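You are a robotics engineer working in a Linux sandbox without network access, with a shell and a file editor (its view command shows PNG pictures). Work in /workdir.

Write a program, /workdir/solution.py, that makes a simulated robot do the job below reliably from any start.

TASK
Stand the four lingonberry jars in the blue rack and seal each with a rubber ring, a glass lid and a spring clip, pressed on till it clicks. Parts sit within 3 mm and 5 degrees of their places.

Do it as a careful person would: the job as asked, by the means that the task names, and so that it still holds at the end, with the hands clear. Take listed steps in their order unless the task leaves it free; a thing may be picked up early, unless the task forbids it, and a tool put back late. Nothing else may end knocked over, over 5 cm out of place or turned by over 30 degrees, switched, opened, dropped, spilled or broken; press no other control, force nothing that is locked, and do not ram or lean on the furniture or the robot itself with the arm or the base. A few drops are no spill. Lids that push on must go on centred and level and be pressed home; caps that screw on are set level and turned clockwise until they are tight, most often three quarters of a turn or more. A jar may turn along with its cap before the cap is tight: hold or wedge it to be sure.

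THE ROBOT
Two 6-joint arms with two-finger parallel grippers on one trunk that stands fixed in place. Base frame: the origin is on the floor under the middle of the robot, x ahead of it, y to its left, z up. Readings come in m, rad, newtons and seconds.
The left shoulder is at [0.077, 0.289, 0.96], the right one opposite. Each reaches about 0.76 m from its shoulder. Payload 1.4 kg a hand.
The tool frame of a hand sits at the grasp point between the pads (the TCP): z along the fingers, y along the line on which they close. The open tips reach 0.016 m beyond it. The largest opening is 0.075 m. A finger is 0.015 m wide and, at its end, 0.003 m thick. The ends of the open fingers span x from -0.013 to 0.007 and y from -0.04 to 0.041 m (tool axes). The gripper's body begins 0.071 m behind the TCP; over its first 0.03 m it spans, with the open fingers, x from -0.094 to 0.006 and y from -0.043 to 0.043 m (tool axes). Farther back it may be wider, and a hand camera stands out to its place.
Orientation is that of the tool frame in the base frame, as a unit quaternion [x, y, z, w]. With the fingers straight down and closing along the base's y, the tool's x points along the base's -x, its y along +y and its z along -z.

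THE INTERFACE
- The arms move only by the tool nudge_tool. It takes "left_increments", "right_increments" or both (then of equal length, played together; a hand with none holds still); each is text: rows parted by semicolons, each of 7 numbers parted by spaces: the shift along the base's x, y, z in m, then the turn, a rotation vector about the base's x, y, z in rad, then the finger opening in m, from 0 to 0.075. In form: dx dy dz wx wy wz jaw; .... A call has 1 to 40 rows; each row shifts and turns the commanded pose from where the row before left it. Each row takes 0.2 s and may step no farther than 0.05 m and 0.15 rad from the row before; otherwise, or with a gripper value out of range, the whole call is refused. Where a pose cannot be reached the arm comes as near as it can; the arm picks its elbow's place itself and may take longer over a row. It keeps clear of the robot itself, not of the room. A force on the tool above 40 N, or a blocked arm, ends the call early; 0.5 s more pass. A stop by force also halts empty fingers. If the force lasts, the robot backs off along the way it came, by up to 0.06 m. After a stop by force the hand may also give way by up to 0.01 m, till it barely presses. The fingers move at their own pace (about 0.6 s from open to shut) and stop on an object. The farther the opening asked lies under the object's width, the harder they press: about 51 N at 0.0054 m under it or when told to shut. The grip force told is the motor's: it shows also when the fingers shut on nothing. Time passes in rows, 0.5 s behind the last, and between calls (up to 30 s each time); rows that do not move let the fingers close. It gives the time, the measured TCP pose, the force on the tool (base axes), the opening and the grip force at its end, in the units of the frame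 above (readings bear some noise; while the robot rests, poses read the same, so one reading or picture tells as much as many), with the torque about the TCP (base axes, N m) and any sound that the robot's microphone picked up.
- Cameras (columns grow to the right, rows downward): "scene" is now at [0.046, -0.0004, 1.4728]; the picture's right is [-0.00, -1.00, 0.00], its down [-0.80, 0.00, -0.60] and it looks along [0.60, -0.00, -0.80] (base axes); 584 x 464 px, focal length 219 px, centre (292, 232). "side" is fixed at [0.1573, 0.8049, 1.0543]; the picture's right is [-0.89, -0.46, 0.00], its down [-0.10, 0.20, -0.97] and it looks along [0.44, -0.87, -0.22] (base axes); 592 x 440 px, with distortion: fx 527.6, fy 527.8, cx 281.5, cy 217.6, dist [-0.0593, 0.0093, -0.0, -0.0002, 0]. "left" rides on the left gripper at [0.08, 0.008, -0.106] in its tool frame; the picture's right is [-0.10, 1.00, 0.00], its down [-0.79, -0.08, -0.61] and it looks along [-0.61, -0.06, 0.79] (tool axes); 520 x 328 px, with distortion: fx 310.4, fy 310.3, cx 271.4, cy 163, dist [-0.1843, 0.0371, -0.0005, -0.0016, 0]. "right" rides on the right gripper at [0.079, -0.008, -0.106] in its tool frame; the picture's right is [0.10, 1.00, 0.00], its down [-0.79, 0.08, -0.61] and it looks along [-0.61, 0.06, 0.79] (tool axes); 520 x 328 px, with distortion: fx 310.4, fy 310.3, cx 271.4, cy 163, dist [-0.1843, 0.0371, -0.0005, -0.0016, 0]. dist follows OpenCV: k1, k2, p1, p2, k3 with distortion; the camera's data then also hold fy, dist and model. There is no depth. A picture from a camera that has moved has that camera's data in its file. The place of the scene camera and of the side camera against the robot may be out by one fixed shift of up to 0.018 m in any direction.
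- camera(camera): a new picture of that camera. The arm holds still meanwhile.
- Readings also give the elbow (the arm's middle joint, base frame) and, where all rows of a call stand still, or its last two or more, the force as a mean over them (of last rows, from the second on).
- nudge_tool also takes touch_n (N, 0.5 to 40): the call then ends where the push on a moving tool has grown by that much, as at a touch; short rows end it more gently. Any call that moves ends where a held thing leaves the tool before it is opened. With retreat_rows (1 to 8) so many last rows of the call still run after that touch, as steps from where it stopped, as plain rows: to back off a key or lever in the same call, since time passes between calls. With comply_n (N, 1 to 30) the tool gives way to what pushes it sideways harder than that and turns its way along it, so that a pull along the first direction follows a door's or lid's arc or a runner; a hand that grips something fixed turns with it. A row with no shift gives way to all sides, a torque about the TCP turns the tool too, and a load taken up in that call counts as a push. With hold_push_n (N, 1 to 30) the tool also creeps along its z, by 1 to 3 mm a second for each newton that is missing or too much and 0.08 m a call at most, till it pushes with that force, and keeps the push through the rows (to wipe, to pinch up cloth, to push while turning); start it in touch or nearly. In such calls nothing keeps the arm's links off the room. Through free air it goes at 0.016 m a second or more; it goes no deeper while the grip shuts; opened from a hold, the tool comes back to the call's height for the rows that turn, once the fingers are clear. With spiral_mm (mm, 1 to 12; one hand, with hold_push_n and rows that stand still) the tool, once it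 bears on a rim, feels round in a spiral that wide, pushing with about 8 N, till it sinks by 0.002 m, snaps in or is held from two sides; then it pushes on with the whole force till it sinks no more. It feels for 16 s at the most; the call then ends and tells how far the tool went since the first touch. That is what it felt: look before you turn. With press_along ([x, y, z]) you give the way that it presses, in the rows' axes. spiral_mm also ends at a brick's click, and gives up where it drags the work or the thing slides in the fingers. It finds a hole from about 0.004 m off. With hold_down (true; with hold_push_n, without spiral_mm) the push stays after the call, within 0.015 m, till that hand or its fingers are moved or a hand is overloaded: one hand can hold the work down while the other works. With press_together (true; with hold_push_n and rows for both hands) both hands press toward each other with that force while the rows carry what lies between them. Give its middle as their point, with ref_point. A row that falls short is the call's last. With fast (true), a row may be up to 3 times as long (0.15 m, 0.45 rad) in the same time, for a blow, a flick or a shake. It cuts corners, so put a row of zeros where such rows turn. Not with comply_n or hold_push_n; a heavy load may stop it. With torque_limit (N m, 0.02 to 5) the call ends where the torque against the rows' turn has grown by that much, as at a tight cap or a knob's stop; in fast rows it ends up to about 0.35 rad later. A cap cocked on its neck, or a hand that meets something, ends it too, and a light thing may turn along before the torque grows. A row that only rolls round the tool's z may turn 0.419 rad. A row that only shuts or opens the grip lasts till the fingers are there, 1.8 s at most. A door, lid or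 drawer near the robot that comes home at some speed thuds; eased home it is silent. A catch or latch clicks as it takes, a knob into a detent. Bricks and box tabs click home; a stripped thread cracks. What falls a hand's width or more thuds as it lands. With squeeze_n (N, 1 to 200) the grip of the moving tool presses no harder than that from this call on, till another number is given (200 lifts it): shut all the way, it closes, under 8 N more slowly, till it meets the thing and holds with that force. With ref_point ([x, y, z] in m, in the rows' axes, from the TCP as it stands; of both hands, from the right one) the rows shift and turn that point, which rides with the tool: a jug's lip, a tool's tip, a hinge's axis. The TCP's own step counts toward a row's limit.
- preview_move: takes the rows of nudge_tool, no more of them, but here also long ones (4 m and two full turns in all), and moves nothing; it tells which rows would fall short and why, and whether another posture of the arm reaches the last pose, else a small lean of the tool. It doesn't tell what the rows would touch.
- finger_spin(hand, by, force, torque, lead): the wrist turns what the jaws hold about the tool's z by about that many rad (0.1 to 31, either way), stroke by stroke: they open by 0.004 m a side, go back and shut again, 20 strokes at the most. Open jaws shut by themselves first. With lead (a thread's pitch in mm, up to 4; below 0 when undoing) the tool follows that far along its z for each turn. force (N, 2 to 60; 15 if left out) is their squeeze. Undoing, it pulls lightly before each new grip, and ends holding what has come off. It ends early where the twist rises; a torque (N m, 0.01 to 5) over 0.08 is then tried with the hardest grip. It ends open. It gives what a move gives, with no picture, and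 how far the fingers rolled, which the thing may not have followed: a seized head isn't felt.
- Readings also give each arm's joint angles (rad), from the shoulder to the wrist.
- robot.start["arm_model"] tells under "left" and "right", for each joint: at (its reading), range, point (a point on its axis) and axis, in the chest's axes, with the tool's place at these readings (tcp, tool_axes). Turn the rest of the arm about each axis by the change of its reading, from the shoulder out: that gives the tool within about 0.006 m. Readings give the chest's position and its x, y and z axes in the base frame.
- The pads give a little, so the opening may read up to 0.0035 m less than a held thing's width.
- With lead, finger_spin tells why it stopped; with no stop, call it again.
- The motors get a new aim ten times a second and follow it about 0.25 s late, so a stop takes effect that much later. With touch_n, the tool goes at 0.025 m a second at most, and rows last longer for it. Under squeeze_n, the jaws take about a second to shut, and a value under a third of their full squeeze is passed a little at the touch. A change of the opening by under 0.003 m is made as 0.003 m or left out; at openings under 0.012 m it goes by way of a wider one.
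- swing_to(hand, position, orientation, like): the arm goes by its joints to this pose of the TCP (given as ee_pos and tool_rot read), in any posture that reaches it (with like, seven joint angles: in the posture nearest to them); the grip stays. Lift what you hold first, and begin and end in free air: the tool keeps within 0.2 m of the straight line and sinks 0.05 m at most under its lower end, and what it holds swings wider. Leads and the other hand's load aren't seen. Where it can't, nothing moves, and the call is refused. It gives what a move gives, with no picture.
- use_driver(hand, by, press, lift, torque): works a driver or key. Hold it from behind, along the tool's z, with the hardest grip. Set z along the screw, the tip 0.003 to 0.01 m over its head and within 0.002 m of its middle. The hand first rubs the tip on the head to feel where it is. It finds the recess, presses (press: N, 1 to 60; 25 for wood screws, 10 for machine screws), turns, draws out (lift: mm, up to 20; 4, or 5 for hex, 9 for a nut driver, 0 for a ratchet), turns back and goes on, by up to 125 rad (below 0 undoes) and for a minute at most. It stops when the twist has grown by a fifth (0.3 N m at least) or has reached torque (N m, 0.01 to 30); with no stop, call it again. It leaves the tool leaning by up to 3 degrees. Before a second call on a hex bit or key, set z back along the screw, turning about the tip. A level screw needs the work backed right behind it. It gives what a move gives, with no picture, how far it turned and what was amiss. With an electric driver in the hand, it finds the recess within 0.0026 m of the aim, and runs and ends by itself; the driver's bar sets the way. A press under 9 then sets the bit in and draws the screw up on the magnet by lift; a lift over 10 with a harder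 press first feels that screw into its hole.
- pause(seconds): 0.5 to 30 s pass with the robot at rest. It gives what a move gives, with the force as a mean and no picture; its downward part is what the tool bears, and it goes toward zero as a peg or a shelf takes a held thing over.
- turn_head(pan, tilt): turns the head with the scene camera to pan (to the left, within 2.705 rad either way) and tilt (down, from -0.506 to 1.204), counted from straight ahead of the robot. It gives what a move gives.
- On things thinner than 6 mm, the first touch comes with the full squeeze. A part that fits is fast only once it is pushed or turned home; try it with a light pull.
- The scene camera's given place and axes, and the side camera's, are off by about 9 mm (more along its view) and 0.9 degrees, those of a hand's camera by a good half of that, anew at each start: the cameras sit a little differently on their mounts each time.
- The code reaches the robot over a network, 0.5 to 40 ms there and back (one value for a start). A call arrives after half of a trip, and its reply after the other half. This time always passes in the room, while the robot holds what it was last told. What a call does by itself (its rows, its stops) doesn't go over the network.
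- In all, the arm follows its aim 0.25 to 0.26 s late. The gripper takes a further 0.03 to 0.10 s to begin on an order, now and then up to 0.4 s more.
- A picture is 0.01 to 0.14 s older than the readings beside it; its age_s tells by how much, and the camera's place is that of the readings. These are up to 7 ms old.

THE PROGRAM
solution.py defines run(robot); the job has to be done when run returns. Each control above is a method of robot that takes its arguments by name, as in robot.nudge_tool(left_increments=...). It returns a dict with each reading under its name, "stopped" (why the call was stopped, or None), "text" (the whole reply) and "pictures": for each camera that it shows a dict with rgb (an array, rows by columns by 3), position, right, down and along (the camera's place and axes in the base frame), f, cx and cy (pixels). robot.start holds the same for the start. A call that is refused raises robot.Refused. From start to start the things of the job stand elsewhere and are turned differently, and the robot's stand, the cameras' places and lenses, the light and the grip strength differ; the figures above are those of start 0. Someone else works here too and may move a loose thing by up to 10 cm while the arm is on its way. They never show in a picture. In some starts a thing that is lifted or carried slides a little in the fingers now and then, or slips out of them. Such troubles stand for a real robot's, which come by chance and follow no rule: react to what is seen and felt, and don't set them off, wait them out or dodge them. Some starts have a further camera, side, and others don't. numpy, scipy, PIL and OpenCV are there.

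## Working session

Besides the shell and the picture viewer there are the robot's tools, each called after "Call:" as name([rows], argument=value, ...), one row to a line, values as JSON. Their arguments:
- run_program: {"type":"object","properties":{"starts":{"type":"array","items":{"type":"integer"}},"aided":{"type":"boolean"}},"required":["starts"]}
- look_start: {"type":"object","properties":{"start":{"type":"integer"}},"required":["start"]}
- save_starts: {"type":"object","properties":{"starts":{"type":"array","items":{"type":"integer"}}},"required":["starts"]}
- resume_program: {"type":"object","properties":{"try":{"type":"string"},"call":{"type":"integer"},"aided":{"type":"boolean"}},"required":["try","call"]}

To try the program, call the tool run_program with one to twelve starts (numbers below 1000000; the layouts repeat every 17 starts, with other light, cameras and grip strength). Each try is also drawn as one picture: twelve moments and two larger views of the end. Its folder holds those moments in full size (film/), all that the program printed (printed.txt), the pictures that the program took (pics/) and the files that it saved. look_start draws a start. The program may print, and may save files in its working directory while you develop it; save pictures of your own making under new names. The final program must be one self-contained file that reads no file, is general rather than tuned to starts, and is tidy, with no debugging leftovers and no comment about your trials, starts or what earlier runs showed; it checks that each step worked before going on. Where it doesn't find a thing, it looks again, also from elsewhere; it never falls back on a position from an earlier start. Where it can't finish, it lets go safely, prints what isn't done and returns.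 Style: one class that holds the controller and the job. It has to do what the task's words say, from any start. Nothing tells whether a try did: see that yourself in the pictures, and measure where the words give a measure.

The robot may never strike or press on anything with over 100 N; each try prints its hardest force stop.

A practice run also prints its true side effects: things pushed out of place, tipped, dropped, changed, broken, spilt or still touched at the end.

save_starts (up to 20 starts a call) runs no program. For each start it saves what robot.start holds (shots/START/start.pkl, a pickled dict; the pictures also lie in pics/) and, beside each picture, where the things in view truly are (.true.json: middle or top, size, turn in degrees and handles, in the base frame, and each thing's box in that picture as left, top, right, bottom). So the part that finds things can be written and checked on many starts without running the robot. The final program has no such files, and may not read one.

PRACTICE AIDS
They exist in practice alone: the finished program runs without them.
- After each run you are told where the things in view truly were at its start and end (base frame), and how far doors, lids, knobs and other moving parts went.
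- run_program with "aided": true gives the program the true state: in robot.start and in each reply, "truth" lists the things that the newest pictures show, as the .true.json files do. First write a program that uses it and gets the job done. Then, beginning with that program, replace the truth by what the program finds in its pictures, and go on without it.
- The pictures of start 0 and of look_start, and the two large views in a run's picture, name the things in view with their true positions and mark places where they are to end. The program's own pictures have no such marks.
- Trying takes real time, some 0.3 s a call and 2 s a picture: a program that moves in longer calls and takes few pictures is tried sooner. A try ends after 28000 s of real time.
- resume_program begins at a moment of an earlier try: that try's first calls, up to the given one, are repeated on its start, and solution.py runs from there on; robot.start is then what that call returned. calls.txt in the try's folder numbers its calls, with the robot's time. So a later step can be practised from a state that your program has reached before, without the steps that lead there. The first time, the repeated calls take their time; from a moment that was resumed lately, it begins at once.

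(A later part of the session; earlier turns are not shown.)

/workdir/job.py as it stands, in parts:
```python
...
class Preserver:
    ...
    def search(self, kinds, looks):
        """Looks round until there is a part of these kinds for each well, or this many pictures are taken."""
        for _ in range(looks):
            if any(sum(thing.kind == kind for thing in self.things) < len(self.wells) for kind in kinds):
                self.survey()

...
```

```bash
cd /workdir && for r in runs/074_*; do echo "== $(basename $r) $(grep stacks $r/out.txt | sed 's/.*stacks//') snaps $(grep -c 'press.*snap' $r/out.txt) thuds $(grep -c thud $r/out.txt) pinch $(grep -c PINCH $r/out.txt)"; grep -E "TROUBLE|thud|crash|Error|LIMIT|lower False|missing" $r/out.txt | cut -c1-140; done
```

```text
== 074_start306  [4, 4, 4, 4] snaps 4 thuds 0 pinch 3
[123 204s] TROUBLE the jar is not in the hand
== 074_start310  [4, 4, 4, 4] snaps 4 thuds 0 pinch 0
[171 286s]  lower False load off seat (2.0 -1.8 15.6)
[468 756s]  lower False load off seat (5.6 2.3 7.0)
== 074_start311  [4, 4, 4, 4] snaps 4 thuds 0 pinch 2
[331 528s] TROUBLE the ring doesn't come off its seat
== 074_start313  [4, 4, 4, 4] snaps 4 thuds 0 pinch 2
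[89 142s]  lower False load off seat (7.2 3.4 13.4)
[592 901s] TROUBLE the lid is not where it was
== 074_start314  [4, 4, 4, 4] snaps 4 thuds 0 pinch 1
[486 745s]  lower False load off seat (1.9 -1.2 6.7)
[493 758s]  lower False load off seat (0.5 -2.2 6.7)
[500 771s]  lower False load off seat (2.2 -3.1 6.2)
[543 847s]  lower False load off seat (2.6 -2.2 7.3)
== 074_start315  [4, 4, 4, 4] snaps 4 thuds 0 pinch 1
[97 153s]  lower False load off seat (4.4 1.4 12.7)
[412 634s] TROUBLE the ring is not where it was
== 074_start316  [4, 4, 4, 4] snaps 4 thuds 0 pinch 2
[79 127s] TROUBLE the jar is not in the hand
[106 169s] TROUBLE the jar can't be brought to its place as it lies in the hand
== 074_start317  [4, 4, 4, 4] snaps 4 thuds 0 pinch 0
[103 169s]  lower False load off seat (4.2 2.5 12.2)
== 074_start319  [4, 4, 4, 4] snaps 4 thuds 0 pinch 2
== 074_start320  [4, 4, 4, 4] snaps 4 thuds 0 pinch 0
== 074_start321  [4, 4, 4, 4] snaps 4 thuds 0 pinch 1
[285 455s] TROUBLE the ring doesn't come off its seat
[622 976s] TROUBLE the clip is not where it was
[687 1094s]  lower False load off seat (11.0 -5.5 15.4)
== 074_start322  [4, 4, 4, 4] snaps 4 thuds 0 pinch 0
[132 213s]  lower False load off seat (3.5 -4.1 12.6)
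```

```bash
cd /workdir && python3 - <<'E'
import glob,re
n=0
for f in sorted(glob.glob('runs/0[5-7]*_start*/out.txt')):
    L=open(f).read().split('\n')
    if not any('=== step 1 ' in l for l in L): continue
    n+=1
    end=[l for l in L if 'stacks' in l]
    for i,l in enumerate(L):
        if 'is not in the hand' in l:
            j=max(k for k in range(i) if '=== step' in L[k])
            loads=sum(' load ' in x and 'lower' not in x for x in L[j:i])
            bang=[x for x in L[j:i] if '  !' in x]
            last=bang[-1] if bang and i-L.index(bang[-1],j)<3 else ''
            row=re.search(r'row (\d+)',last)
            nxt=next((x for x in L[i:] if ' seen ' in x or 'NOT SEEN' in x),'')
            print(f[5:-8],l.split()[0][1:],l.split()[4],'loads',loads,'row',row and row[1],'THUD'*('thud' in ''.join(L[i-2:i+3])),'| next',re.sub(r'.*score \S+','',nxt)[:36],end and end[0][-12:])
print(n)
E
```

```text
053_start34 65 jar loads 1 row 7  | next  ([0.373, 0.259, 0.778], 87) [0, 4, 4, 4]
053_start34 190 jar loads 0 row 4  | next  ([0.461, -0.022, 0.784], 0) [0, 4, 4, 4]
053_start34 465 lid loads 0 row 1  | next  ([0.514, -0.334, 0.756], 0) [0, 4, 4, 4]
060_start40 120 jar loads 0 row 2  | next  ([0.314, 0.296, 0.786], 0) [4, 4, 4, 4]
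060_start44 510 ring loads 0 row None  | next  ([0.451, -0.04, 0.813], 0) [4, 1, 4, 0]
060_start44 566 ring loads 0 row None  | next  ([0.45, -0.04, 0.813], 0) [4, 1, 4, 0]
060_start44 587 ring loads 0 row None  | next  ([0.45, -0.041, 0.813], 0) [4, 1, 4, 0]
060_start44 932 ring loads 0 row None  | next  ([0.452, -0.042, 0.813], 0) [4, 1, 4, 0]
060_start54 365 lid loads 0 row 2  | next  ([0.382, 0.457, 0.756], 0) [4, 4, 4, 4]
060_start58 131 jar loads 0 row 2  | next  ([0.383, 0.428, 0.786], 0) [4, 4, 4, 4]
063_start20 165 jar loads 1 row 5  | next  ([0.45, -0.299, 0.786], 0) [4, 4, 3, 3]
063_start75 159 jar loads 1 row 5  | next  ([0.414, 0.342, 0.778], 87) [4, 4, 4, 4]
067_start101 162 jar loads 0 row 2  | next  ([0.367, -0.552, 0.776], 0) [4, 4, 4, 4]
074_start306 123 jar loads 1 row 8  | next  ([0.465, -0.358, 0.786], 0) [4, 4, 4, 4]
074_start316 79 jar loads 1 row 7  | next  ([0.667, -0.39, 0.768], 87) [4, 4, 4, 4]
45
```

Call:
run_program(starts=[5001,17234,48113,90455,123457,250019,333331,471108,600007,712345,888881,999983], aided=true)

```text
start 5001: the program ran to its end; ended at 1820 s after 1080 calls; force stops 0; side effects: none; picture: runs/075_start5001/film.png
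truly, at the start (base frame, m): preserving rack middle [0.401, 0.039, 0.759], turned -87.0 degrees; lingonberry jar middle [0.522, 0.457, 0.776], turned -79.0 degrees; rubber ring middle [0.465, 0.237, 0.767], turned -84.0 degrees; glass lid middle [0.497, 0.327, 0.756], turned 147.0 degrees; lingonberry jar middle [0.451, -0.343, 0.786], turned -88.0 degrees; rubber ring middle [0.444, -0.143, 0.767], turned -88.0 degrees; glass lid middle [0.564, -0.249, 0.746], turned 128.0 degrees; lingonberry jar middle [0.29, 0.437, 0.786], turned 92.0 degrees; rubber ring middle [0.296, 0.22, 0.767], turned -84.0 degrees; glass lid middle [0.382, 0.455, 0.756], turned -149.0 degrees; lingonberry jar middle [0.256, -0.455, 0.768], turned -6.0 degrees; rubber ring middle [0.274, -0.149, 0.767], turned -88.0 degrees; glass lid middle [0.357, -0.362, 0.756], turned 104.0 degrees; spring clip middle [0.387, 0.229, 0.772], turned -84.0 degrees; spring clip middle [0.367, -0.197, 0.772], turned 7.0 degrees; spring clip middle [0.307, 0.334, 0.772], turned 87.0 degrees
truly, at the end (base frame, m): preserving rack middle [0.401, 0.039, 0.759], turned -87.0 degrees; lingonberry jar middle [0.455, -0.008, 0.784], turned -123.0 degrees; rubber ring middle [0.449, 0.092, 0.813], turned -101.0 degrees; glass lid middle [0.45, 0.092, 0.821], turned 114.0 degrees; lingonberry jar middle [0.354, -0.013, 0.784], turned -38.0 degrees; rubber ring middle [0.354, -0.013, 0.813], turned -75.0 degrees; glass lid middle [0.455, -0.007, 0.821], turned 160.0 degrees; lingonberry jar middle [0.449, 0.092, 0.784], turned -2.0 degrees; rubber ring middle [0.35, 0.085, 0.813], turned -79.0 degrees; glass lid middle [0.349, 0.086, 0.821], turned 146.0 degrees; lingonberry jar middle [0.349, 0.086, 0.784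], turned 63.0 degrees; rubber ring middle [0.455, -0.008, 0.813], turned -45.0 degrees; glass lid middle [0.354, -0.013, 0.821], turned 158.0 degrees; spring clip middle [0.47, -0.017, 0.83], turned -111.0 degrees; spring clip middle [0.345, 0.091, 0.826], turned 41.0 degrees; spring clip middle [0.447, 0.099, 0.826], turned 20.0 degrees

start 17234: the program ran to its end; ended at 1124 s after 705 calls; force stops 0; side effects: none; picture: runs/075_start17234/film.png
truly, at the start (base frame, m): preserving rack middle [0.445, -0.052, 0.759], turned -87.0 degrees; lingonberry jar middle [0.51, 0.33, 0.786], turned -90.0 degrees; rubber ring middle [0.51, 0.13, 0.767], turned -90.0 degrees; glass lid middle [0.626, 0.264, 0.746], turned -54.0 degrees; lingonberry jar middle [0.601, -0.464, 0.776], turned 119.0 degrees; rubber ring middle [0.49, -0.256, 0.767], turned -87.0 degrees; glass lid middle [0.547, -0.34, 0.755], turned 77.0 degrees; lingonberry jar middle [0.303, 0.23, 0.786], turned -20.0 degrees; rubber ring middle [0.34, 0.13, 0.767], turned -90.0 degrees; glass lid middle [0.425, 0.33, 0.756], turned -90.0 degrees; lingonberry jar middle [0.289, -0.445, 0.786], turned 11.0 degrees; rubber ring middle [0.32, -0.267, 0.767], turned -87.0 degrees; glass lid middle [0.43, -0.367, 0.756], turned 12.0 degrees; spring clip middle [0.321, 0.373, 0.765], turned -13.0 degrees; spring clip middle [0.411, -0.258, 0.772], turned -62.0 degrees; spring clip middle [0.402, 0.223, 0.772], turned 26.0 degrees
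truly, at the end (base frame, m): preserving rack middle [0.445, -0.052, 0.759], turned -87.0 degrees; lingonberry jar middle [0.492, 0.001, 0.784], turned -130.0 degrees; rubber ring middle [0.492, 0.001, 0.813], turned -121.0 degrees; glass lid middle [0.491, 0.0, 0.821], turned -85.0 degrees; lingonberry jar middle [0.498, -0.099, 0.784], turned 160.0 degrees; rubber ring middle [0.498, -0.098, 0.813], turned -71.0 degrees; glass lid middle [0.498, -0.099, 0.821], turned 105.0 degrees; lingonberry jar middle [0.393, -0.004, 0.784], turned -49.0 degrees; rubber ring middle [0.393, -0.004, 0.813], turned -113.0 degrees; glass lid middle [0.394, -0.005, 0.821], turned -155.0 degrees; lingonberry jar middle [0.397, -0.104, 0.784], turned 105.0 degrees; rubber ring middle [0.396, -0.104, 0.813], turned -74.0 degrees; glass lid middle [0.398, -0.104, 0.821], turned 55.0 degrees; spring clip middle [0.4, -0.006, 0.826], turned -103.0 degrees; spring clip middle [0.502, -0.094, 0.826], turned -43.0 degrees; spring clip middle [0.49, 0.007, 0.826], turned 13.0 degrees

start 48113: the program ran to its end; ended at 1234 s after 772 calls; force stops 0; side effects: none; picture: runs/075_start48113/film.png
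truly, at the start (base frame, m): preserving rack middle [0.401, 0.039, 0.759], turned -87.0 degrees; lingonberry jar middle [0.522, 0.457, 0.776], turned -79.0 degrees; rubber ring middle [0.465, 0.236, 0.767], turned -84.0 degrees; glass lid middle [0.497, 0.327, 0.756], turned 147.0 degrees; lingonberry jar middle [0.451, -0.343, 0.786], turned -88.0 degrees; rubber ring middle [0.444, -0.143, 0.767], turned -88.0 degrees; glass lid middle [0.564, -0.249, 0.746], turned 127.0 degrees; lingonberry jar middle [0.29, 0.437, 0.786], turned 92.0 degrees; rubber ring middle [0.296, 0.22, 0.767], turned -84.0 degrees; glass lid middle [0.383, 0.454, 0.756], turned -149.0 degrees; lingonberry jar middle [0.256, -0.455, 0.768], turned -6.0 degrees; rubber ring middle [0.274, -0.149, 0.767], turned -88.0 degrees; glass lid middle [0.356, -0.362, 0.756], turned 104.0 degrees; spring clip middle [0.387, 0.229, 0.772], turned -84.0 degrees; spring clip middle [0.367, -0.197, 0.772], turned 6.0 degrees; spring clip middle [0.307, 0.334, 0.772], turned 87.0 degrees
truly, at the end (base frame, m): preserving rack middle [0.401, 0.039, 0.759], turned -87.0 degrees; lingonberry jar middle [0.455, -0.008, 0.784], turned -124.0 degrees; rubber ring middle [0.448, 0.092, 0.813], turned -55.0 degrees; glass lid middle [0.456, -0.009, 0.821], turned 103.0 degrees; lingonberry jar middle [0.354, -0.014, 0.784], turned -37.0 degrees; rubber ring middle [0.353, -0.014, 0.813], turned -39.0 degrees; glass lid middle [0.449, 0.092, 0.821], turned 166.0 degrees; lingonberry jar middle [0.449, 0.092, 0.784], turned -3.0 degrees; rubber ring middle [0.348, 0.088, 0.813], turned -79.0 degrees; glass lid middle [0.348, 0.087, 0.821], turned 145.0 degrees; lingonberry jar middle [0.348, 0.087, 0.784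], turned 63.0 degrees; rubber ring middle [0.455, -0.009, 0.813], turned -75.0 degrees; glass lid middle [0.353, -0.014, 0.821], turned 160.0 degrees; spring clip middle [0.355, 0.085, 0.826], turned -109.0 degrees; spring clip middle [0.454, -0.002, 0.826], turned 6.0 degrees; spring clip middle [0.446, 0.098, 0.826], turned 19.0 degrees

start 90455: the program ran to its end; ended at 1145 s after 710 calls; force stops 0; side effects: none; picture: runs/075_start90455/film.png
truly, at the start (base frame, m): preserving rack middle [0.504, 0.046, 0.759], turned -91.0 degrees; lingonberry jar middle [0.558, 0.454, 0.786], turned 3.0 degrees; rubber ring middle [0.538, 0.239, 0.767], turned -95.0 degrees; glass lid middle [0.651, 0.381, 0.746], turned -41.0 degrees; lingonberry jar middle [0.56, -0.35, 0.786], turned -90.0 degrees; rubber ring middle [0.56, -0.15, 0.767], turned -90.0 degrees; glass lid middle [0.671, -0.334, 0.746], turned 119.0 degrees; lingonberry jar middle [0.366, 0.483, 0.786], turned -34.0 degrees; rubber ring middle [0.369, 0.254, 0.767], turned -95.0 degrees; glass lid middle [0.471, 0.446, 0.756], turned -95.0 degrees; lingonberry jar middle [0.381, -0.379, 0.786], turned 114.0 degrees; rubber ring middle [0.39, -0.15, 0.767], turned -90.0 degrees; glass lid middle [0.496, -0.272, 0.756], turned -2.0 degrees; spring clip middle [0.46, 0.246, 0.772], turned -95.0 degrees; spring clip middle [0.481, -0.147, 0.772], turned -65.0 degrees; spring clip middle [0.36, 0.367, 0.772], turned 144.0 degrees
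truly, at the end (base frame, m): preserving rack middle [0.504, 0.046, 0.759], turned -91.0 degrees; lingonberry jar middle [0.554, 0.096, 0.784], turned -39.0 degrees; rubber ring middle [0.454, 0.097, 0.813], turned -106.0 degrees; glass lid middle [0.554, 0.097, 0.821], turned -70.0 degrees; lingonberry jar middle [0.553, -0.004, 0.784], turned -54.0 degrees; rubber ring middle [0.453, -0.004, 0.813], turned -46.0 degrees; glass lid middle [0.553, -0.005, 0.821], turned 152.0 degrees; lingonberry jar middle [0.454, 0.097, 0.784], turned -93.0 degrees; rubber ring middle [0.554, 0.097, 0.813], turned -97.0 degrees; glass lid middle [0.454, 0.097, 0.821], turned -143.0 degrees; lingonberry jar middle [0.453, -0.003, 0.784], turned 164.0 degrees; rubber ring middle [0.553, -0.004, 0.813], turned -38.0 degrees; glass lid middle [0.453, -0.003, 0.821], turned 29.0 degrees; spring clip middle [0.46, 0.094, 0.826], turned -116.0 degrees; spring clip middle [0.458, 0.001, 0.826], turned -44.0 degrees; spring clip middle [0.548, 0.094, 0.826], turned 106.0 degrees

start 123457: the program ran to its end; ended at 1142 s after 701 calls; force stops 0; side effects: none; picture: runs/075_start123457/film.png
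truly, at the start (base frame, m): preserving rack middle [0.401, 0.039, 0.759], turned -87.0 degrees; lingonberry jar middle [0.522, 0.457, 0.776], turned -79.0 degrees; rubber ring middle [0.465, 0.236, 0.767], turned -84.0 degrees; glass lid middle [0.497, 0.327, 0.756], turned 147.0 degrees; lingonberry jar middle [0.451, -0.343, 0.786], turned -88.0 degrees; rubber ring middle [0.444, -0.143, 0.767], turned -88.0 degrees; glass lid middle [0.564, -0.249, 0.746], turned 127.0 degrees; lingonberry jar middle [0.29, 0.437, 0.786], turned 92.0 degrees; rubber ring middle [0.296, 0.22, 0.767], turned -84.0 degrees; glass lid middle [0.383, 0.454, 0.756], turned -149.0 degrees; lingonberry jar middle [0.256, -0.455, 0.768], turned -6.0 degrees; rubber ring middle [0.274, -0.149, 0.767], turned -88.0 degrees; glass lid middle [0.356, -0.362, 0.756], turned 104.0 degrees; spring clip middle [0.387, 0.229, 0.772], turned -84.0 degrees; spring clip middle [0.367, -0.197, 0.772], turned 6.0 degrees; spring clip middle [0.307, 0.334, 0.772], turned 87.0 degrees
truly, at the end (base frame, m): preserving rack middle [0.401, 0.039, 0.759], turned -87.0 degrees; lingonberry jar middle [0.454, -0.007, 0.784], turned -124.0 degrees; rubber ring middle [0.35, 0.086, 0.813], turned -85.0 degrees; glass lid middle [0.35, 0.087, 0.821], turned 105.0 degrees; lingonberry jar middle [0.354, -0.014, 0.784], turned -36.0 degrees; rubber ring middle [0.354, -0.015, 0.813], turned -70.0 degrees; glass lid middle [0.454, -0.006, 0.821], turned 158.0 degrees; lingonberry jar middle [0.449, 0.092, 0.784], turned -3.0 degrees; rubber ring middle [0.45, 0.092, 0.813], turned -75.0 degrees; glass lid middle [0.449, 0.091, 0.821], turned 154.0 degrees; lingonberry jar middle [0.349, 0.086, 0.784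], turned 62.0 degrees; rubber ring middle [0.454, -0.008, 0.813], turned -63.0 degrees; glass lid middle [0.354, -0.015, 0.821], turned 162.0 degrees; spring clip middle [0.356, 0.084, 0.826], turned -108.0 degrees; spring clip middle [0.451, -0.001, 0.826], turned 27.0 degrees; spring clip middle [0.447, 0.098, 0.826], turned 18.0 degrees

start 250019: the program ran to its end; ended at 1341 s after 812 calls; force stops 0; side effects: none; picture: runs/075_start250019/film.png
truly, at the start (base frame, m): preserving rack middle [0.513, -0.068, 0.759], turned -87.0 degrees; lingonberry jar middle [0.678, 0.33, 0.768], turned 80.0 degrees; rubber ring middle [0.56, 0.13, 0.767], turned -90.0 degrees; glass lid middle [0.64, 0.208, 0.746], turned -118.0 degrees; lingonberry jar middle [0.636, -0.449, 0.776], turned 135.0 degrees; rubber ring middle [0.551, -0.249, 0.767], turned -87.0 degrees; glass lid middle [0.578, -0.322, 0.756], turned 74.0 degrees; lingonberry jar middle [0.392, 0.347, 0.786], turned -90.0 degrees; rubber ring middle [0.39, 0.13, 0.767], turned -90.0 degrees; glass lid middle [0.475, 0.33, 0.756], turned -90.0 degrees; lingonberry jar middle [0.393, -0.459, 0.786], turned -87.0 degrees; rubber ring middle [0.381, -0.259, 0.767], turned -87.0 degrees; glass lid middle [0.478, -0.454, 0.756], turned -87.0 degrees; spring clip middle [0.468, 0.217, 0.772], turned 122.0 degrees; spring clip middle [0.472, -0.251, 0.772], turned -62.0 degrees; spring clip middle [0.359, 0.205, 0.77], turned -115.0 degrees
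truly, at the end (base frame, m): preserving rack middle [0.513, -0.068, 0.759], turned -87.0 degrees; lingonberry jar middle [0.559, -0.016, 0.784], turned -11.0 degrees; rubber ring middle [0.461, -0.02, 0.813], turned -89.0 degrees; glass lid middle [0.559, -0.016, 0.821], turned -112.0 degrees; lingonberry jar middle [0.466, -0.121, 0.784], turned 32.0 degrees; rubber ring middle [0.565, -0.116, 0.813], turned -52.0 degrees; glass lid middle [0.565, -0.117, 0.821], turned 69.0 degrees; lingonberry jar middle [0.461, -0.02, 0.784], turned -137.0 degrees; rubber ring middle [0.559, -0.016, 0.813], turned -109.0 degrees; glass lid middle [0.461, -0.019, 0.821], turned -117.0 degrees; lingonberry jar middle [0.565, -0.116, 0.784], turned -42.0 degrees; rubber ring middle [0.466, -0.122, 0.813], turned -74.0 degrees; glass lid middle [0.466, -0.121, 0.821], turned -42.0 degrees; spring clip middle [0.454, -0.02, 0.826], turned 94.0 degrees; spring clip middle [0.57, -0.111, 0.826], turned -47.0 degrees; spring clip middle [0.563, -0.021, 0.826], turned -146.0 degrees

start 333331: the program ran to its end; ended at 1139 s after 713 calls; force stops 0; side effects: none; picture: runs/075_start333331/film.png
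truly, at the start (base frame, m): preserving rack middle [0.407, -0.065, 0.759], turned -94.0 degrees; lingonberry jar middle [0.46, 0.33, 0.786], turned -90.0 degrees; rubber ring middle [0.46, 0.13, 0.767], turned -90.0 degrees; glass lid middle [0.572, 0.319, 0.746], turned -94.0 degrees; lingonberry jar middle [0.542, -0.425, 0.776], turned 11.0 degrees; rubber ring middle [0.451, -0.254, 0.767], turned -90.0 degrees; glass lid middle [0.506, -0.339, 0.754], turned 29.0 degrees; lingonberry jar middle [0.277, 0.368, 0.786], turned -161.0 degrees; rubber ring middle [0.29, 0.13, 0.767], turned -90.0 degrees; glass lid middle [0.375, 0.33, 0.756], turned -90.0 degrees; lingonberry jar middle [0.262, -0.429, 0.786], turned -97.0 degrees; rubber ring middle [0.281, -0.253, 0.767], turned -90.0 degrees; glass lid middle [0.398, -0.341, 0.756], turned 8.0 degrees; spring clip middle [0.397, 0.218, 0.772], turned -120.0 degrees; spring clip middle [0.372, -0.251, 0.772], turned -65.0 degrees; spring clip middle [0.233, 0.225, 0.77], turned -165.0 degrees
truly, at the end (base frame, m): preserving rack middle [0.407, -0.066, 0.759], turned -94.0 degrees; lingonberry jar middle [0.46, -0.019, 0.784], turned -134.0 degrees; rubber ring middle [0.361, -0.012, 0.813], turned -117.0 degrees; glass lid middle [0.355, -0.111, 0.821], turned -148.0 degrees; lingonberry jar middle [0.453, -0.119, 0.784], turned 37.0 degrees; rubber ring middle [0.354, -0.111, 0.813], turned -71.0 degrees; glass lid middle [0.46, -0.018, 0.821], turned 54.0 degrees; lingonberry jar middle [0.361, -0.013, 0.784], turned 108.0 degrees; rubber ring middle [0.46, -0.019, 0.813], turned -91.0 degrees; glass lid middle [0.361, -0.013, 0.821], turned -124.0 degrees; lingonberry jar middle [0.354, -0.112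, 0.784], turned -25.0 degrees; rubber ring middle [0.453, -0.118, 0.813], turned -118.0 degrees; glass lid middle [0.454, -0.119, 0.821], turned 56.0 degrees; spring clip middle [0.356, -0.118, 0.826], turned -159.0 degrees; spring clip middle [0.464, -0.014, 0.826], turned -41.0 degrees; spring clip middle [0.367, -0.015, 0.826], turned -116.0 degrees

start 471108: the program ran to its end; ended at 1155 s after 714 calls; force stops 0; side effects: none; picture: runs/075_start471108/film.png
truly, at the start (base frame, m): preserving rack middle [0.392, -0.046, 0.759], turned -90.0 degrees; lingonberry jar middle [0.577, 0.333, 0.768], turned -89.0 degrees; rubber ring middle [0.46, 0.13, 0.767], turned -90.0 degrees; glass lid middle [0.517, 0.169, 0.754], turned -93.0 degrees; lingonberry jar middle [0.378, -0.377, 0.786], turned -88.0 degrees; rubber ring middle [0.463, -0.257, 0.767], turned -89.0 degrees; glass lid middle [0.495, -0.374, 0.756], turned 70.0 degrees; lingonberry jar middle [0.29, 0.368, 0.786], turned 150.0 degrees; rubber ring middle [0.29, 0.13, 0.767], turned -90.0 degrees; glass lid middle [0.263, 0.251, 0.756], turned 130.0 degrees; lingonberry jar middle [0.269, -0.493, 0.786], turned 31.0 degrees; rubber ring middle [0.293, -0.26, 0.767], turned -89.0 degrees; glass lid middle [0.53, -0.458, 0.753], turned 17.0 degrees; spring clip middle [0.382, 0.13, 0.772], turned -90.0 degrees; spring clip middle [0.437, -0.463, 0.772], turned -151.0 degrees; spring clip middle [0.372, 0.237, 0.772], turned -136.0 degrees
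truly, at the end (base frame, m): preserving rack middle [0.392, -0.046, 0.759], turned -90.0 degrees; lingonberry jar middle [0.442, 0.004, 0.784], turned -151.0 degrees; rubber ring middle [0.442, 0.004, 0.813], turned -96.0 degrees; glass lid middle [0.442, 0.005, 0.821], turned -129.0 degrees; lingonberry jar middle [0.443, -0.095, 0.784], turned -46.0 degrees; rubber ring middle [0.343, 0.005, 0.813], turned -68.0 degrees; glass lid middle [0.342, -0.096, 0.821], turned 101.0 degrees; lingonberry jar middle [0.343, 0.004, 0.784], turned 85.0 degrees; rubber ring middle [0.443, -0.095, 0.813], turned -114.0 degrees; glass lid middle [0.343, 0.005, 0.821], turned 155.0 degrees; lingonberry jar middle [0.342, -0.096, 0.784], turned 142.0 degrees; rubber ring middle [0.342, -0.096, 0.813], turned -68.0 degrees; glass lid middle [0.444, -0.094, 0.821], turned 49.0 degrees; spring clip middle [0.349, 0.002, 0.826], turned -109.0 degrees; spring clip middle [0.45, -0.096, 0.826], turned -99.0 degrees; spring clip middle [0.444, -0.002, 0.826], turned -163.0 degrees

start 600007: the program ran to its end; ended at 1123 s after 688 calls; force stops 0; side effects: none; picture: runs/075_start600007/film.png
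truly, at the start (base frame, m): preserving rack middle [0.476, -0.114, 0.759], turned -95.0 degrees; lingonberry jar middle [0.605, 0.291, 0.786], turned 56.0 degrees; rubber ring middle [0.56, 0.07, 0.767], turned -91.0 degrees; glass lid middle [0.616, 0.168, 0.754], turned -19.0 degrees; lingonberry jar middle [0.635, -0.512, 0.781], turned 87.0 degrees; rubber ring middle [0.551, -0.304, 0.767], turned -87.0 degrees; glass lid middle [0.611, -0.396, 0.754], turned -159.0 degrees; lingonberry jar middle [0.351, 0.315, 0.786], turned 25.0 degrees; rubber ring middle [0.39, 0.073, 0.767], turned -91.0 degrees; glass lid middle [0.478, 0.272, 0.756], turned -91.0 degrees; lingonberry jar middle [0.394, -0.514, 0.786], turned -87.0 degrees; rubber ring middle [0.382, -0.314, 0.767], turned -87.0 degrees; glass lid middle [0.479, -0.509, 0.756], turned -87.0 degrees; spring clip middle [0.482, 0.072, 0.772], turned -91.0 degrees; spring clip middle [0.524, -0.404, 0.772], turned -87.0 degrees; spring clip middle [0.44, 0.165, 0.772], turned -102.0 degrees
truly, at the end (base frame, m): preserving rack middle [0.476, -0.114, 0.759], turned -95.0 degrees; lingonberry jar middle [0.421, -0.159, 0.784], turned 8.0 degrees; rubber ring middle [0.431, -0.059, 0.813], turned -140.0 degrees; glass lid middle [0.53, -0.068, 0.821], turned -26.0 degrees; lingonberry jar middle [0.521, -0.169, 0.784], turned 145.0 degrees; rubber ring middle [0.53, -0.068, 0.813], turned -58.0 degrees; glass lid middle [0.522, -0.169, 0.821], turned -147.0 degrees; lingonberry jar middle [0.43, -0.059, 0.784], turned -21.0 degrees; rubber ring middle [0.42, -0.16, 0.813], turned -112.0 degrees; glass lid middle [0.431, -0.06, 0.821], turned -115.0 degrees; lingonberry jar middle [0.529, -0.069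, 0.784], turned -24.0 degrees; rubber ring middle [0.522, -0.169, 0.813], turned -72.0 degrees; glass lid middle [0.42, -0.159, 0.821], turned -51.0 degrees; spring clip middle [0.536, -0.069, 0.826], turned -91.0 degrees; spring clip middle [0.426, -0.155, 0.826], turned -53.0 degrees; spring clip middle [0.436, -0.063, 0.826], turned -127.0 degrees

start 712345: the program ran to its end; ended at 1258 s after 784 calls; force stops 0; side effects: none; picture: runs/075_start712345/film.png
truly, at the start (base frame, m): preserving rack middle [0.406, -0.072, 0.759], turned -88.0 degrees; lingonberry jar middle [0.573, 0.343, 0.768], turned 89.0 degrees; rubber ring middle [0.46, 0.13, 0.767], turned -90.0 degrees; glass lid middle [0.462, 0.251, 0.756], turned 0.0 degrees; lingonberry jar middle [0.485, -0.449, 0.786], turned 75.0 degrees; rubber ring middle [0.46, -0.25, 0.767], turned -90.0 degrees; glass lid middle [0.477, -0.365, 0.756], turned 1.0 degrees; lingonberry jar middle [0.246, 0.373, 0.786], turned -53.0 degrees; rubber ring middle [0.29, 0.13, 0.767], turned -90.0 degrees; glass lid middle [0.391, 0.347, 0.756], turned 5.0 degrees; lingonberry jar middle [0.257, -0.434, 0.786], turned 99.0 degrees; rubber ring middle [0.29, -0.25, 0.767], turned -90.0 degrees; glass lid middle [0.381, -0.361, 0.756], turned 88.0 degrees; spring clip middle [0.382, 0.13, 0.772], turned -90.0 degrees; spring clip middle [0.381, -0.247, 0.772], turned -65.0 degrees; spring clip middle [0.276, 0.243, 0.772], turned 106.0 degrees
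truly, at the end (base frame, m): preserving rack middle [0.406, -0.072, 0.759], turned -88.0 degrees; lingonberry jar middle [0.454, -0.021, 0.784], turned 59.0 degrees; rubber ring middle [0.356, -0.023, 0.813], turned -106.0 degrees; glass lid middle [0.455, -0.021, 0.821], turned -32.0 degrees; lingonberry jar middle [0.358, -0.123, 0.784], turned 125.0 degrees; rubber ring middle [0.358, -0.122, 0.813], turned -85.0 degrees; glass lid middle [0.359, -0.122, 0.821], turned 41.0 degrees; lingonberry jar middle [0.356, -0.023, 0.784], turned -121.0 degrees; rubber ring middle [0.454, -0.021, 0.813], turned -91.0 degrees; glass lid middle [0.356, -0.024, 0.821], turned -39.0 degrees; lingonberry jar middle [0.458, -0.121, 0.784], turned 160.0 degrees; rubber ring middle [0.458, -0.121, 0.813], turned -102.0 degrees; glass lid middle [0.459, -0.121, 0.821], turned 138.0 degrees; spring clip middle [0.461, -0.023, 0.826], turned -109.0 degrees; spring clip middle [0.362, -0.118, 0.826], turned -42.0 degrees; spring clip middle [0.35, -0.026, 0.826], turned 114.0 degrees

start 888881: the program ran to its end; ended at 1106 s after 700 calls; force stops 0; side effects: none; picture: runs/075_start888881/film.png
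truly, at the start (base frame, m): preserving rack middle [0.43, 0.096, 0.759], turned -98.0 degrees; lingonberry jar middle [0.557, 0.508, 0.786], turned -81.0 degrees; rubber ring middle [0.553, 0.289, 0.767], turned -93.0 degrees; glass lid middle [0.539, 0.41, 0.756], turned 178.0 degrees; lingonberry jar middle [0.573, -0.301, 0.786], turned -111.0 degrees; rubber ring middle [0.56, -0.1, 0.767], turned -90.0 degrees; glass lid middle [0.619, -0.207, 0.753], turned 161.0 degrees; lingonberry jar middle [0.358, 0.506, 0.786], turned 0.0 degrees; rubber ring middle [0.383, 0.298, 0.767], turned -93.0 degrees; glass lid middle [0.479, 0.493, 0.756], turned -93.0 degrees; lingonberry jar middle [0.384, -0.411, 0.768], turned -173.0 degrees; rubber ring middle [0.39, -0.1, 0.767], turned -90.0 degrees; glass lid middle [0.475, -0.3, 0.756], turned -90.0 degrees; spring clip middle [0.474, 0.293, 0.772], turned -93.0 degrees; spring clip middle [0.439, -0.212, 0.772], turned 176.0 degrees; spring clip middle [0.354, 0.42, 0.77], turned -73.0 degrees
truly, at the end (base frame, m): preserving rack middle [0.43, 0.096, 0.759], turned -98.0 degrees; lingonberry jar middle [0.387, 0.152, 0.784], turned -115.0 degrees; rubber ring middle [0.472, 0.038, 0.813], turned -116.0 degrees; glass lid middle [0.487, 0.139, 0.821], turned 159.0 degrees; lingonberry jar middle [0.472, 0.039, 0.784], turned -70.0 degrees; rubber ring middle [0.373, 0.054, 0.813], turned -76.0 degrees; glass lid middle [0.473, 0.038, 0.821], turned 178.0 degrees; lingonberry jar middle [0.487, 0.139, 0.784], turned -57.0 degrees; rubber ring middle [0.486, 0.14, 0.813], turned -120.0 degrees; glass lid middle [0.387, 0.152, 0.821], turned -144.0 degrees; lingonberry jar middle [0.373, 0.053, 0.784], turned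 39.0 degrees; rubber ring middle [0.387, 0.153, 0.813], turned -67.0 degrees; glass lid middle [0.373, 0.054, 0.821], turned -12.0 degrees; spring clip middle [0.393, 0.149, 0.826], turned -118.0 degrees; spring clip middle [0.475, 0.032, 0.826], turned -159.0 degrees; spring clip middle [0.493, 0.136, 0.826], turned -116.0 degrees

start 999983: the program ran to its end; ended at 1150 s after 697 calls; force stops 0; side effects: none; picture: runs/075_start999983/film.png
truly, at the start (base frame, m): preserving rack middle [0.476, -0.114, 0.759], turned -95.0 degrees; lingonberry jar middle [0.605, 0.291, 0.786], turned 56.0 degrees; rubber ring middle [0.56, 0.07, 0.767], turned -91.0 degrees; glass lid middle [0.616, 0.168, 0.754], turned -19.0 degrees; lingonberry jar middle [0.635, -0.512, 0.781], turned 87.0 degrees; rubber ring middle [0.551, -0.304, 0.767], turned -87.0 degrees; glass lid middle [0.611, -0.396, 0.754], turned -159.0 degrees; lingonberry jar middle [0.351, 0.315, 0.786], turned 25.0 degrees; rubber ring middle [0.39, 0.073, 0.767], turned -91.0 degrees; glass lid middle [0.478, 0.272, 0.756], turned -91.0 degrees; lingonberry jar middle [0.394, -0.514, 0.786], turned -87.0 degrees; rubber ring middle [0.382, -0.314, 0.767], turned -87.0 degrees; glass lid middle [0.479, -0.509, 0.756], turned -87.0 degrees; spring clip middle [0.482, 0.072, 0.772], turned -91.0 degrees; spring clip middle [0.524, -0.404, 0.772], turned -87.0 degrees; spring clip middle [0.44, 0.165, 0.772], turned -102.0 degrees
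truly, at the end (base frame, m): preserving rack middle [0.476, -0.114, 0.759], turned -95.0 degrees; lingonberry jar middle [0.529, -0.069, 0.784], turned 20.0 degrees; rubber ring middle [0.43, -0.059, 0.813], turned -137.0 degrees; glass lid middle [0.53, -0.068, 0.821], turned -25.0 degrees; lingonberry jar middle [0.521, -0.169, 0.784], turned 139.0 degrees; rubber ring middle [0.521, -0.169, 0.813], turned -60.0 degrees; glass lid middle [0.522, -0.169, 0.821], turned -148.0 degrees; lingonberry jar middle [0.431, -0.059, 0.784], turned -19.0 degrees; rubber ring middle [0.529, -0.069, 0.813], turned -84.0 degrees; glass lid middle [0.431, -0.058, 0.821], turned -114.0 degrees; lingonberry jar middle [0.422, -0.159, 0.784], turned -25.0 degrees; rubber ring middle [0.422, -0.159, 0.813], turned -71.0 degrees; glass lid middle [0.423, -0.159, 0.821], turned -48.0 degrees; spring clip middle [0.536, -0.069, 0.826], turned -92.0 degrees; spring clip middle [0.427, -0.155, 0.826], turned -52.0 degrees; spring clip middle [0.436, -0.063, 0.826], turned -128.0 degrees
```

```bash
cd /workdir && cat > brief.sh <<'E'
#!/bin/bash
for r in runs/$1_*; do echo "== $(basename $r) $(grep stacks $r/out.txt | sed 's/.*stacks//') snaps $(grep -c 'press.*snap' $r/out.txt) thuds $(grep -c thud $r/out.txt) pinch $(grep -c PINCH $r/out.txt) low $(grep -c 'lower False' $r/out.txt)"; grep -E "TROUBLE|thud|crash|Error|LIMIT|missing" $r/out.txt | head -${2:-6} | cut -c1-140; done
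E
chmod +x brief.sh; ./brief.sh 075; awk '/=== step 1[3-9] clip/{f=1} f' runs/075_start5001/out.txt | cut -c1-170 | head -90
```

```text
== 075_start123457  [4, 4, 4, 4] snaps 4 thuds 0 pinch 0 low 0
== 075_start17234  [4, 4, 4, 4] snaps 4 thuds 0 pinch 0 low 1
[557 864s] TROUBLE the clip is not where it was
== 075_start250019  [4, 4, 4, 4] snaps 4 thuds 0 pinch 2 low 0
[123 207s] TROUBLE the jar is not in the hand
[177 297s] TROUBLE the jar is not where it was
[218 376s] TROUBLE the jar is not in the hand
== 075_start333331  [4, 4, 4, 4] snaps 4 thuds 0 pinch 1 low 0
== 075_start471108  [4, 4, 4, 4] snaps 4 thuds 0 pinch 1 low 0
== 075_start48113  [4, 4, 4, 4] snaps 4 thuds 0 pinch 2 low 0
[513 806s] TROUBLE the lid is not where it was
[625 979s] TROUBLE the clip is not where it was
== 075_start5001  [4, 4, 3, 4] snaps 3 thuds 0 pinch 1 low 0
[703 1133s]  EXAMINE clip missing tilt 0.0 0.69 (-3.1 -12.1 -1.2) truth (0.83, 29, '(9.1 -6.7)')
[711 1145s]  EXAMINE clip missing tilt 0.0 0.69 (-1.1 -7.1 -1.2) truth (0.83, 29, '(9.1 -6.7)')
[1080 1820s] TROUBLE Well 3: not done, it lacks clip
== 075_start600007  [4, 4, 4, 4] snaps 4 thuds 0 pinch 3 low 0
== 075_start712345  [4, 4, 4, 4] snaps 4 thuds 0 pinch 1 low 0
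[351 559s] TROUBLE the ring doesn't come off its seat
[539 846s] TROUBLE the lid is not where it was
[553 862s] TROUBLE the lid is not where it was
== 075_start888881  [4, 4, 4, 4] snaps 4 thuds 0 pinch 1 low 0
== 075_start90455  [4, 4, 4, 4] snaps 4 thuds 0 pinch 2 low 1
[570 894s] TROUBLE the clip is not where it was
== 075_start999983  [4, 4, 4, 4] snaps 4 thuds 0 pinch 1 low 0
[421 678s] TROUBLE the lid is not where it was
[435 695s] TROUBLE the lid is not where it was
[591 932s] === step 14 clip known 4 plan 1.8s right [ 0.358 -0.193  0.746] tilt 1.6 cost 0.1 lean 15 yaw 20 side 0
[595 939s]  seen [ 0.3651 -0.198   0.7496] tilt 0.1 score 0.68 ([0.369, -0.196, 0.772], 0)
[599 944s]  again (1.1 2.6 0.0)
[601 950s]  in err (1.2 -0.4 0.4)
[606 955s]  load (12.9 -0.2 49.5) d (-0.7 -0.2 3.3) pitch 15.9 roll 0.1 score 0.76/0.59 w 0.0143
[610 962s]  load (12.9 -0.2 49.5) d (0.3 0.1 -0.9) pitch 16.1 roll 0.0 score 0.74/0.71 w 0.0143
[610 962s]  jar ('(2.0 0.8 -0.1)', 0.78)
[614 967s]  load (12.9 -0.2 49.5) d (1.2 -0.1 -1.8) pitch 16.8 roll 0.6 score 0.68/0.66 w 0.0143
[614 967s]  jar ('(2.4 0.0 0.1)', 0.69)
[618 978s]  lower True load off seat (-1.3 0.4 -0.6)
[623 992s]   ! right ['heard: snap']
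[624 993s]  press heard: snap steps 5 before (-1.3 0.5 4.4) moved (-0.1 -2.2 -0.8)
[630 1001s]  EXAMINE clip seated tilt 0.7 0.61 (-1.7 -3.6 0.4) truth (0.826, 0, '(0.1 0.2)')
[630 1001s] === step 15 clip known 3 plan 1.3s right [ 0.27  -0.242  0.746] tilt 2.5 cost 0.3 lean 10 yaw 61 side 0
[634 1008s]  seen [ 0.2776 -0.2463  0.7496] tilt 0.1 score 0.78 ([0.345, 0.091, 0.826], 0)
[636 1012s]  again (0.5 -0.1 0.0)
[637 1016s]  in err (-0.1 0.3 -0.1)
[642 1022s]  load (8.6 -0.3 47.9) d (-0.6 -0.3 1.6) pitch 10.6 roll 0.4 score 0.80/0.73 w 0.0143
[646 1028s]  load (8.6 -0.3 47.9) d (-0.2 0.4 0.2) pitch 10.9 roll 0.2 score 0.71/0.67 w 0.0143
[646 1028s]  jar ('(-5.9 -2.5 -0.1)', 0.71)
[650 1033s]  load (8.6 -0.3 47.9) d (-0.3 0.4 -0.2) pitch 10.2 roll -0.4 score 0.71/0.68 w 0.0143
[650 1033s]  jar ('(-4.9 -2.6 -0.0)', 0.74)
[652 1039s]  lower True load off seat (-0.3 1.0 0.0)
[656 1050s]   ! right ['heard: snap']
[657 1050s]  press heard: snap steps 4 before (-0.5 0.8 5.0) moved (0.5 -0.5 -1.2)
[663 1058s]  EXAMINE clip seated tilt 0.4 0.71 (-5.7 -2.4 -1.2) truth (0.826, 0, '(-4.9 99.2)')
[663 1058s] === step 16 clip known 2 plan 1.0s left [0.363 0.243 0.745] tilt 1.8 cost 0.1 lean 15 yaw -11 side 0
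[669 1070s]  seen [0.3651 0.239  0.7497] tilt 0.0 score 0.69 ([0.388, 0.23, 0.772], 0)
[671 1073s]  again (0.1 -0.6 0.0)
[672 1077s]  in err (-1.8 1.4 -0.3)
[677 1083s]  load (11.2 0.5 46.7) d (1.0 0.5 0.3) pitch 15.1 roll -0.6 score 0.71/0.42 w 0.0143
[681 1090s]  load (11.2 0.5 46.7) d (0.0 -0.3 0.5) pitch 15.7 roll -0.4 score 0.71/0.67 w 0.0143
[681 1090s]  jar ('(-1.8 -10.0 -1.0)', 0.75)
[686 1097s]  load (11.2 0.5 46.7) d (-0.1 -0.4 0.4) pitch 15.4 roll -0.3 score 0.67/0.64 w 0.0143
[686 1097s]  jar ('(-3.1 -12.1 -1.2)', 0.64)
[688 1103s]  lower True load off seat (8.9 -5.4 13.4)
[695 1125s]   ! left ['stopped in row 13 (left hand): the arm was blocked; the commanded pose is now the measured one']
[697 1126s]  press  steps 8 before (6.9 -4.3 18.3) moved (2.7 -5.5 -6.0)
[703 1133s]  EXAMINE clip missing tilt 0.0 0.69 (-3.1 -12.1 -1.2) truth (0.83, 29, '(9.1 -6.7)')
[711 1145s]  EXAMINE clip missing tilt 0.0 0.69 (-1.1 -7.1 -1.2) truth (0.83, 29, '(9.1 -6.7)')
[715 1148s]  survey {'jar': 4, 'ring': 4, 'lid': 4, 'clip': 3}
[721 1161s]  survey {'jar': 4, 'ring': 4, 'lid': 4, 'clip': 3}
[727 1173s]  survey {'jar': 4, 'ring': 4, 'lid': 4, 'clip': 3}
[727 1173s] === step 17 clip known 1 plan 0.6s left [0.296 0.344 0.727] tilt 3.9 cost 0.1 lean 5 yaw 26 side 0
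[731 1183s]  seen [0.2949 0.3423 0.7496] tilt 0.2 score 0.71 ([0.308, 0.335, 0.772], 0)
[735 1188s]  seen [0.2953 0.3412 0.7496] tilt 0.1 score 0.67 ([0.308, 0.335, 0.772], 0)
[737 1192s]  again (0.1 -0.2 0.0)
[738 1195s]  in err (-0.5 0.7 0.7)
[743 1202s]  load (5.6 0.3 48.0) d (-0.2 0.3 0.9) pitch 4.5 roll -0.6 score 0.74/0.66 w 0.0143
[747 1208s]  load (5.6 0.3 48.0) d (0.2 -0.0 0.1) pitch 5.1 roll -0.4 score 0.70/0.70 w 0.0143
[747 1208s]  jar ('(0.8 -1.9 0.5)', 0.85)
[751 1213s]  load (5.6 0.3 48.0) d (0.1 -0.2 -1.0) pitch 3.7 roll -0.2 score 0.64/0.65 w 0.0143
[751 1213s]  jar ('(-1.2 -2.9 -0.2)', 0.74)
[755 1224s]  lower True load off seat (-0.5 -0.8 -1.2)
[760 1239s]   ! left ['heard: snap']
[761 1239s]  press heard: snap steps 5 before (-0.5 -0.6 3.8) moved (-0.8 2.5 -1.1)
[767 1246s]  EXAMINE clip seated tilt 1.0 0.66 (-1.8 -2.1 -0.2) truth (0.826, 0, '(0.2 1.1)')
[767 1246s] === step 18 clip known 0 plan 0.2s None
[771 1250s]  survey {'jar': 4, 'ring': 4, 'lid': 4, 'clip': 3}
[775 1256s]  survey {'jar': 4, 'ring': 4, 'lid': 4, 'clip': 3}
[779 1263s]  survey {'jar': 4, 'ring': 4, 'lid': 4, 'clip': 3}
[785 1275s]  survey {'jar': 4, 'ring': 4, 'lid': 4, 'clip': 3}
[791 1285s]  survey {'jar': 4, 'ring': 4, 'lid': 4, 'clip': 3}
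[795 1293s]  survey {'jar': 4, 'ring': 4, 'lid': 4, 'clip': 3}
[799 1300s]  survey {'jar': 4, 'ring': 4, 'lid': 4, 'clip': 3}
[805 1312s]  survey {'jar': 4, 'ring': 4, 'lid': 4, 'clip': 3}
[811 1324s]  survey {'jar': 4, 'ring': 4, 'lid': 4, 'clip': 3}
[815 1333s]  survey {'jar': 4, 'ring': 4, 'lid': 4, 'clip': 3}
[821 1342s]  survey {'jar': 4, 'ring': 4, 'lid': 4, 'clip': 3}
[827 1353s]  survey {'jar': 4, 'ring': 4, 'lid': 4, 'clip': 3}
[831 1360s]  survey {'jar': 4, 'ring': 4, 'lid': 4, 'clip': 3}
[837 1371s]  survey {'jar': 4, 'ring': 4, 'lid': 4, 'clip': 3}
[841 1380s]  survey {'jar': 4, 'ring': 4, 'lid': 4, 'clip': 3}
[847 1390s]  survey {'jar': 4, 'ring': 4, 'lid': 4, 'clip': 3}
[847 1390s] === step 19 clip known 0 plan 0.2s None
[851 1396s]  survey {'jar': 4, 'ring': 4, 'lid': 4, 'clip': 3}
[857 1408s]  survey {'jar': 4, 'ring': 4, 'lid': 4, 'clip': 3}
[863 1420s]  survey {'jar': 4, 'ring': 4, 'lid': 4, 'clip': 3}
[867 1427s]  survey {'jar': 4, 'ring': 4, 'lid': 4, 'clip': 3}
[871 1434s]  survey {'jar': 4, 'ring': 4, 'lid': 4, 'clip': 3}
[877 1444s]  survey {'jar': 4, 'ring': 4, 'lid': 4, 'clip': 3}
[881 1452s]  survey {'jar': 4, 'ring': 4, 'lid': 4, 'clip': 3}
[887 1464s]  survey {'jar': 4, 'ring': 4, 'lid': 4, 'clip': 3}
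[893 1476s]  survey {'jar': 4, 'ring': 4, 'lid': 4, 'clip': 3}
[899 1485s]  survey {'jar': 4, 'ring': 4, 'lid': 4, 'clip': 3}
[905 1496s]  survey {'jar': 4, 'ring': 4, 'lid': 4, 'clip': 3}
[911 1508s]  survey {'jar': 4, 'ring': 4, 'lid': 4, 'clip': 3}
[915 1516s]  survey {'jar': 4, 'ring': 4, 'lid': 4, 'clip': 3}
[919 1523s]  survey {'jar': 4, 'ring': 4, 'lid': 4, 'clip': 3}
[923 1530s]  survey {'jar': 4, 'ring': 4, 'lid': 4, 'clip': 3}
```

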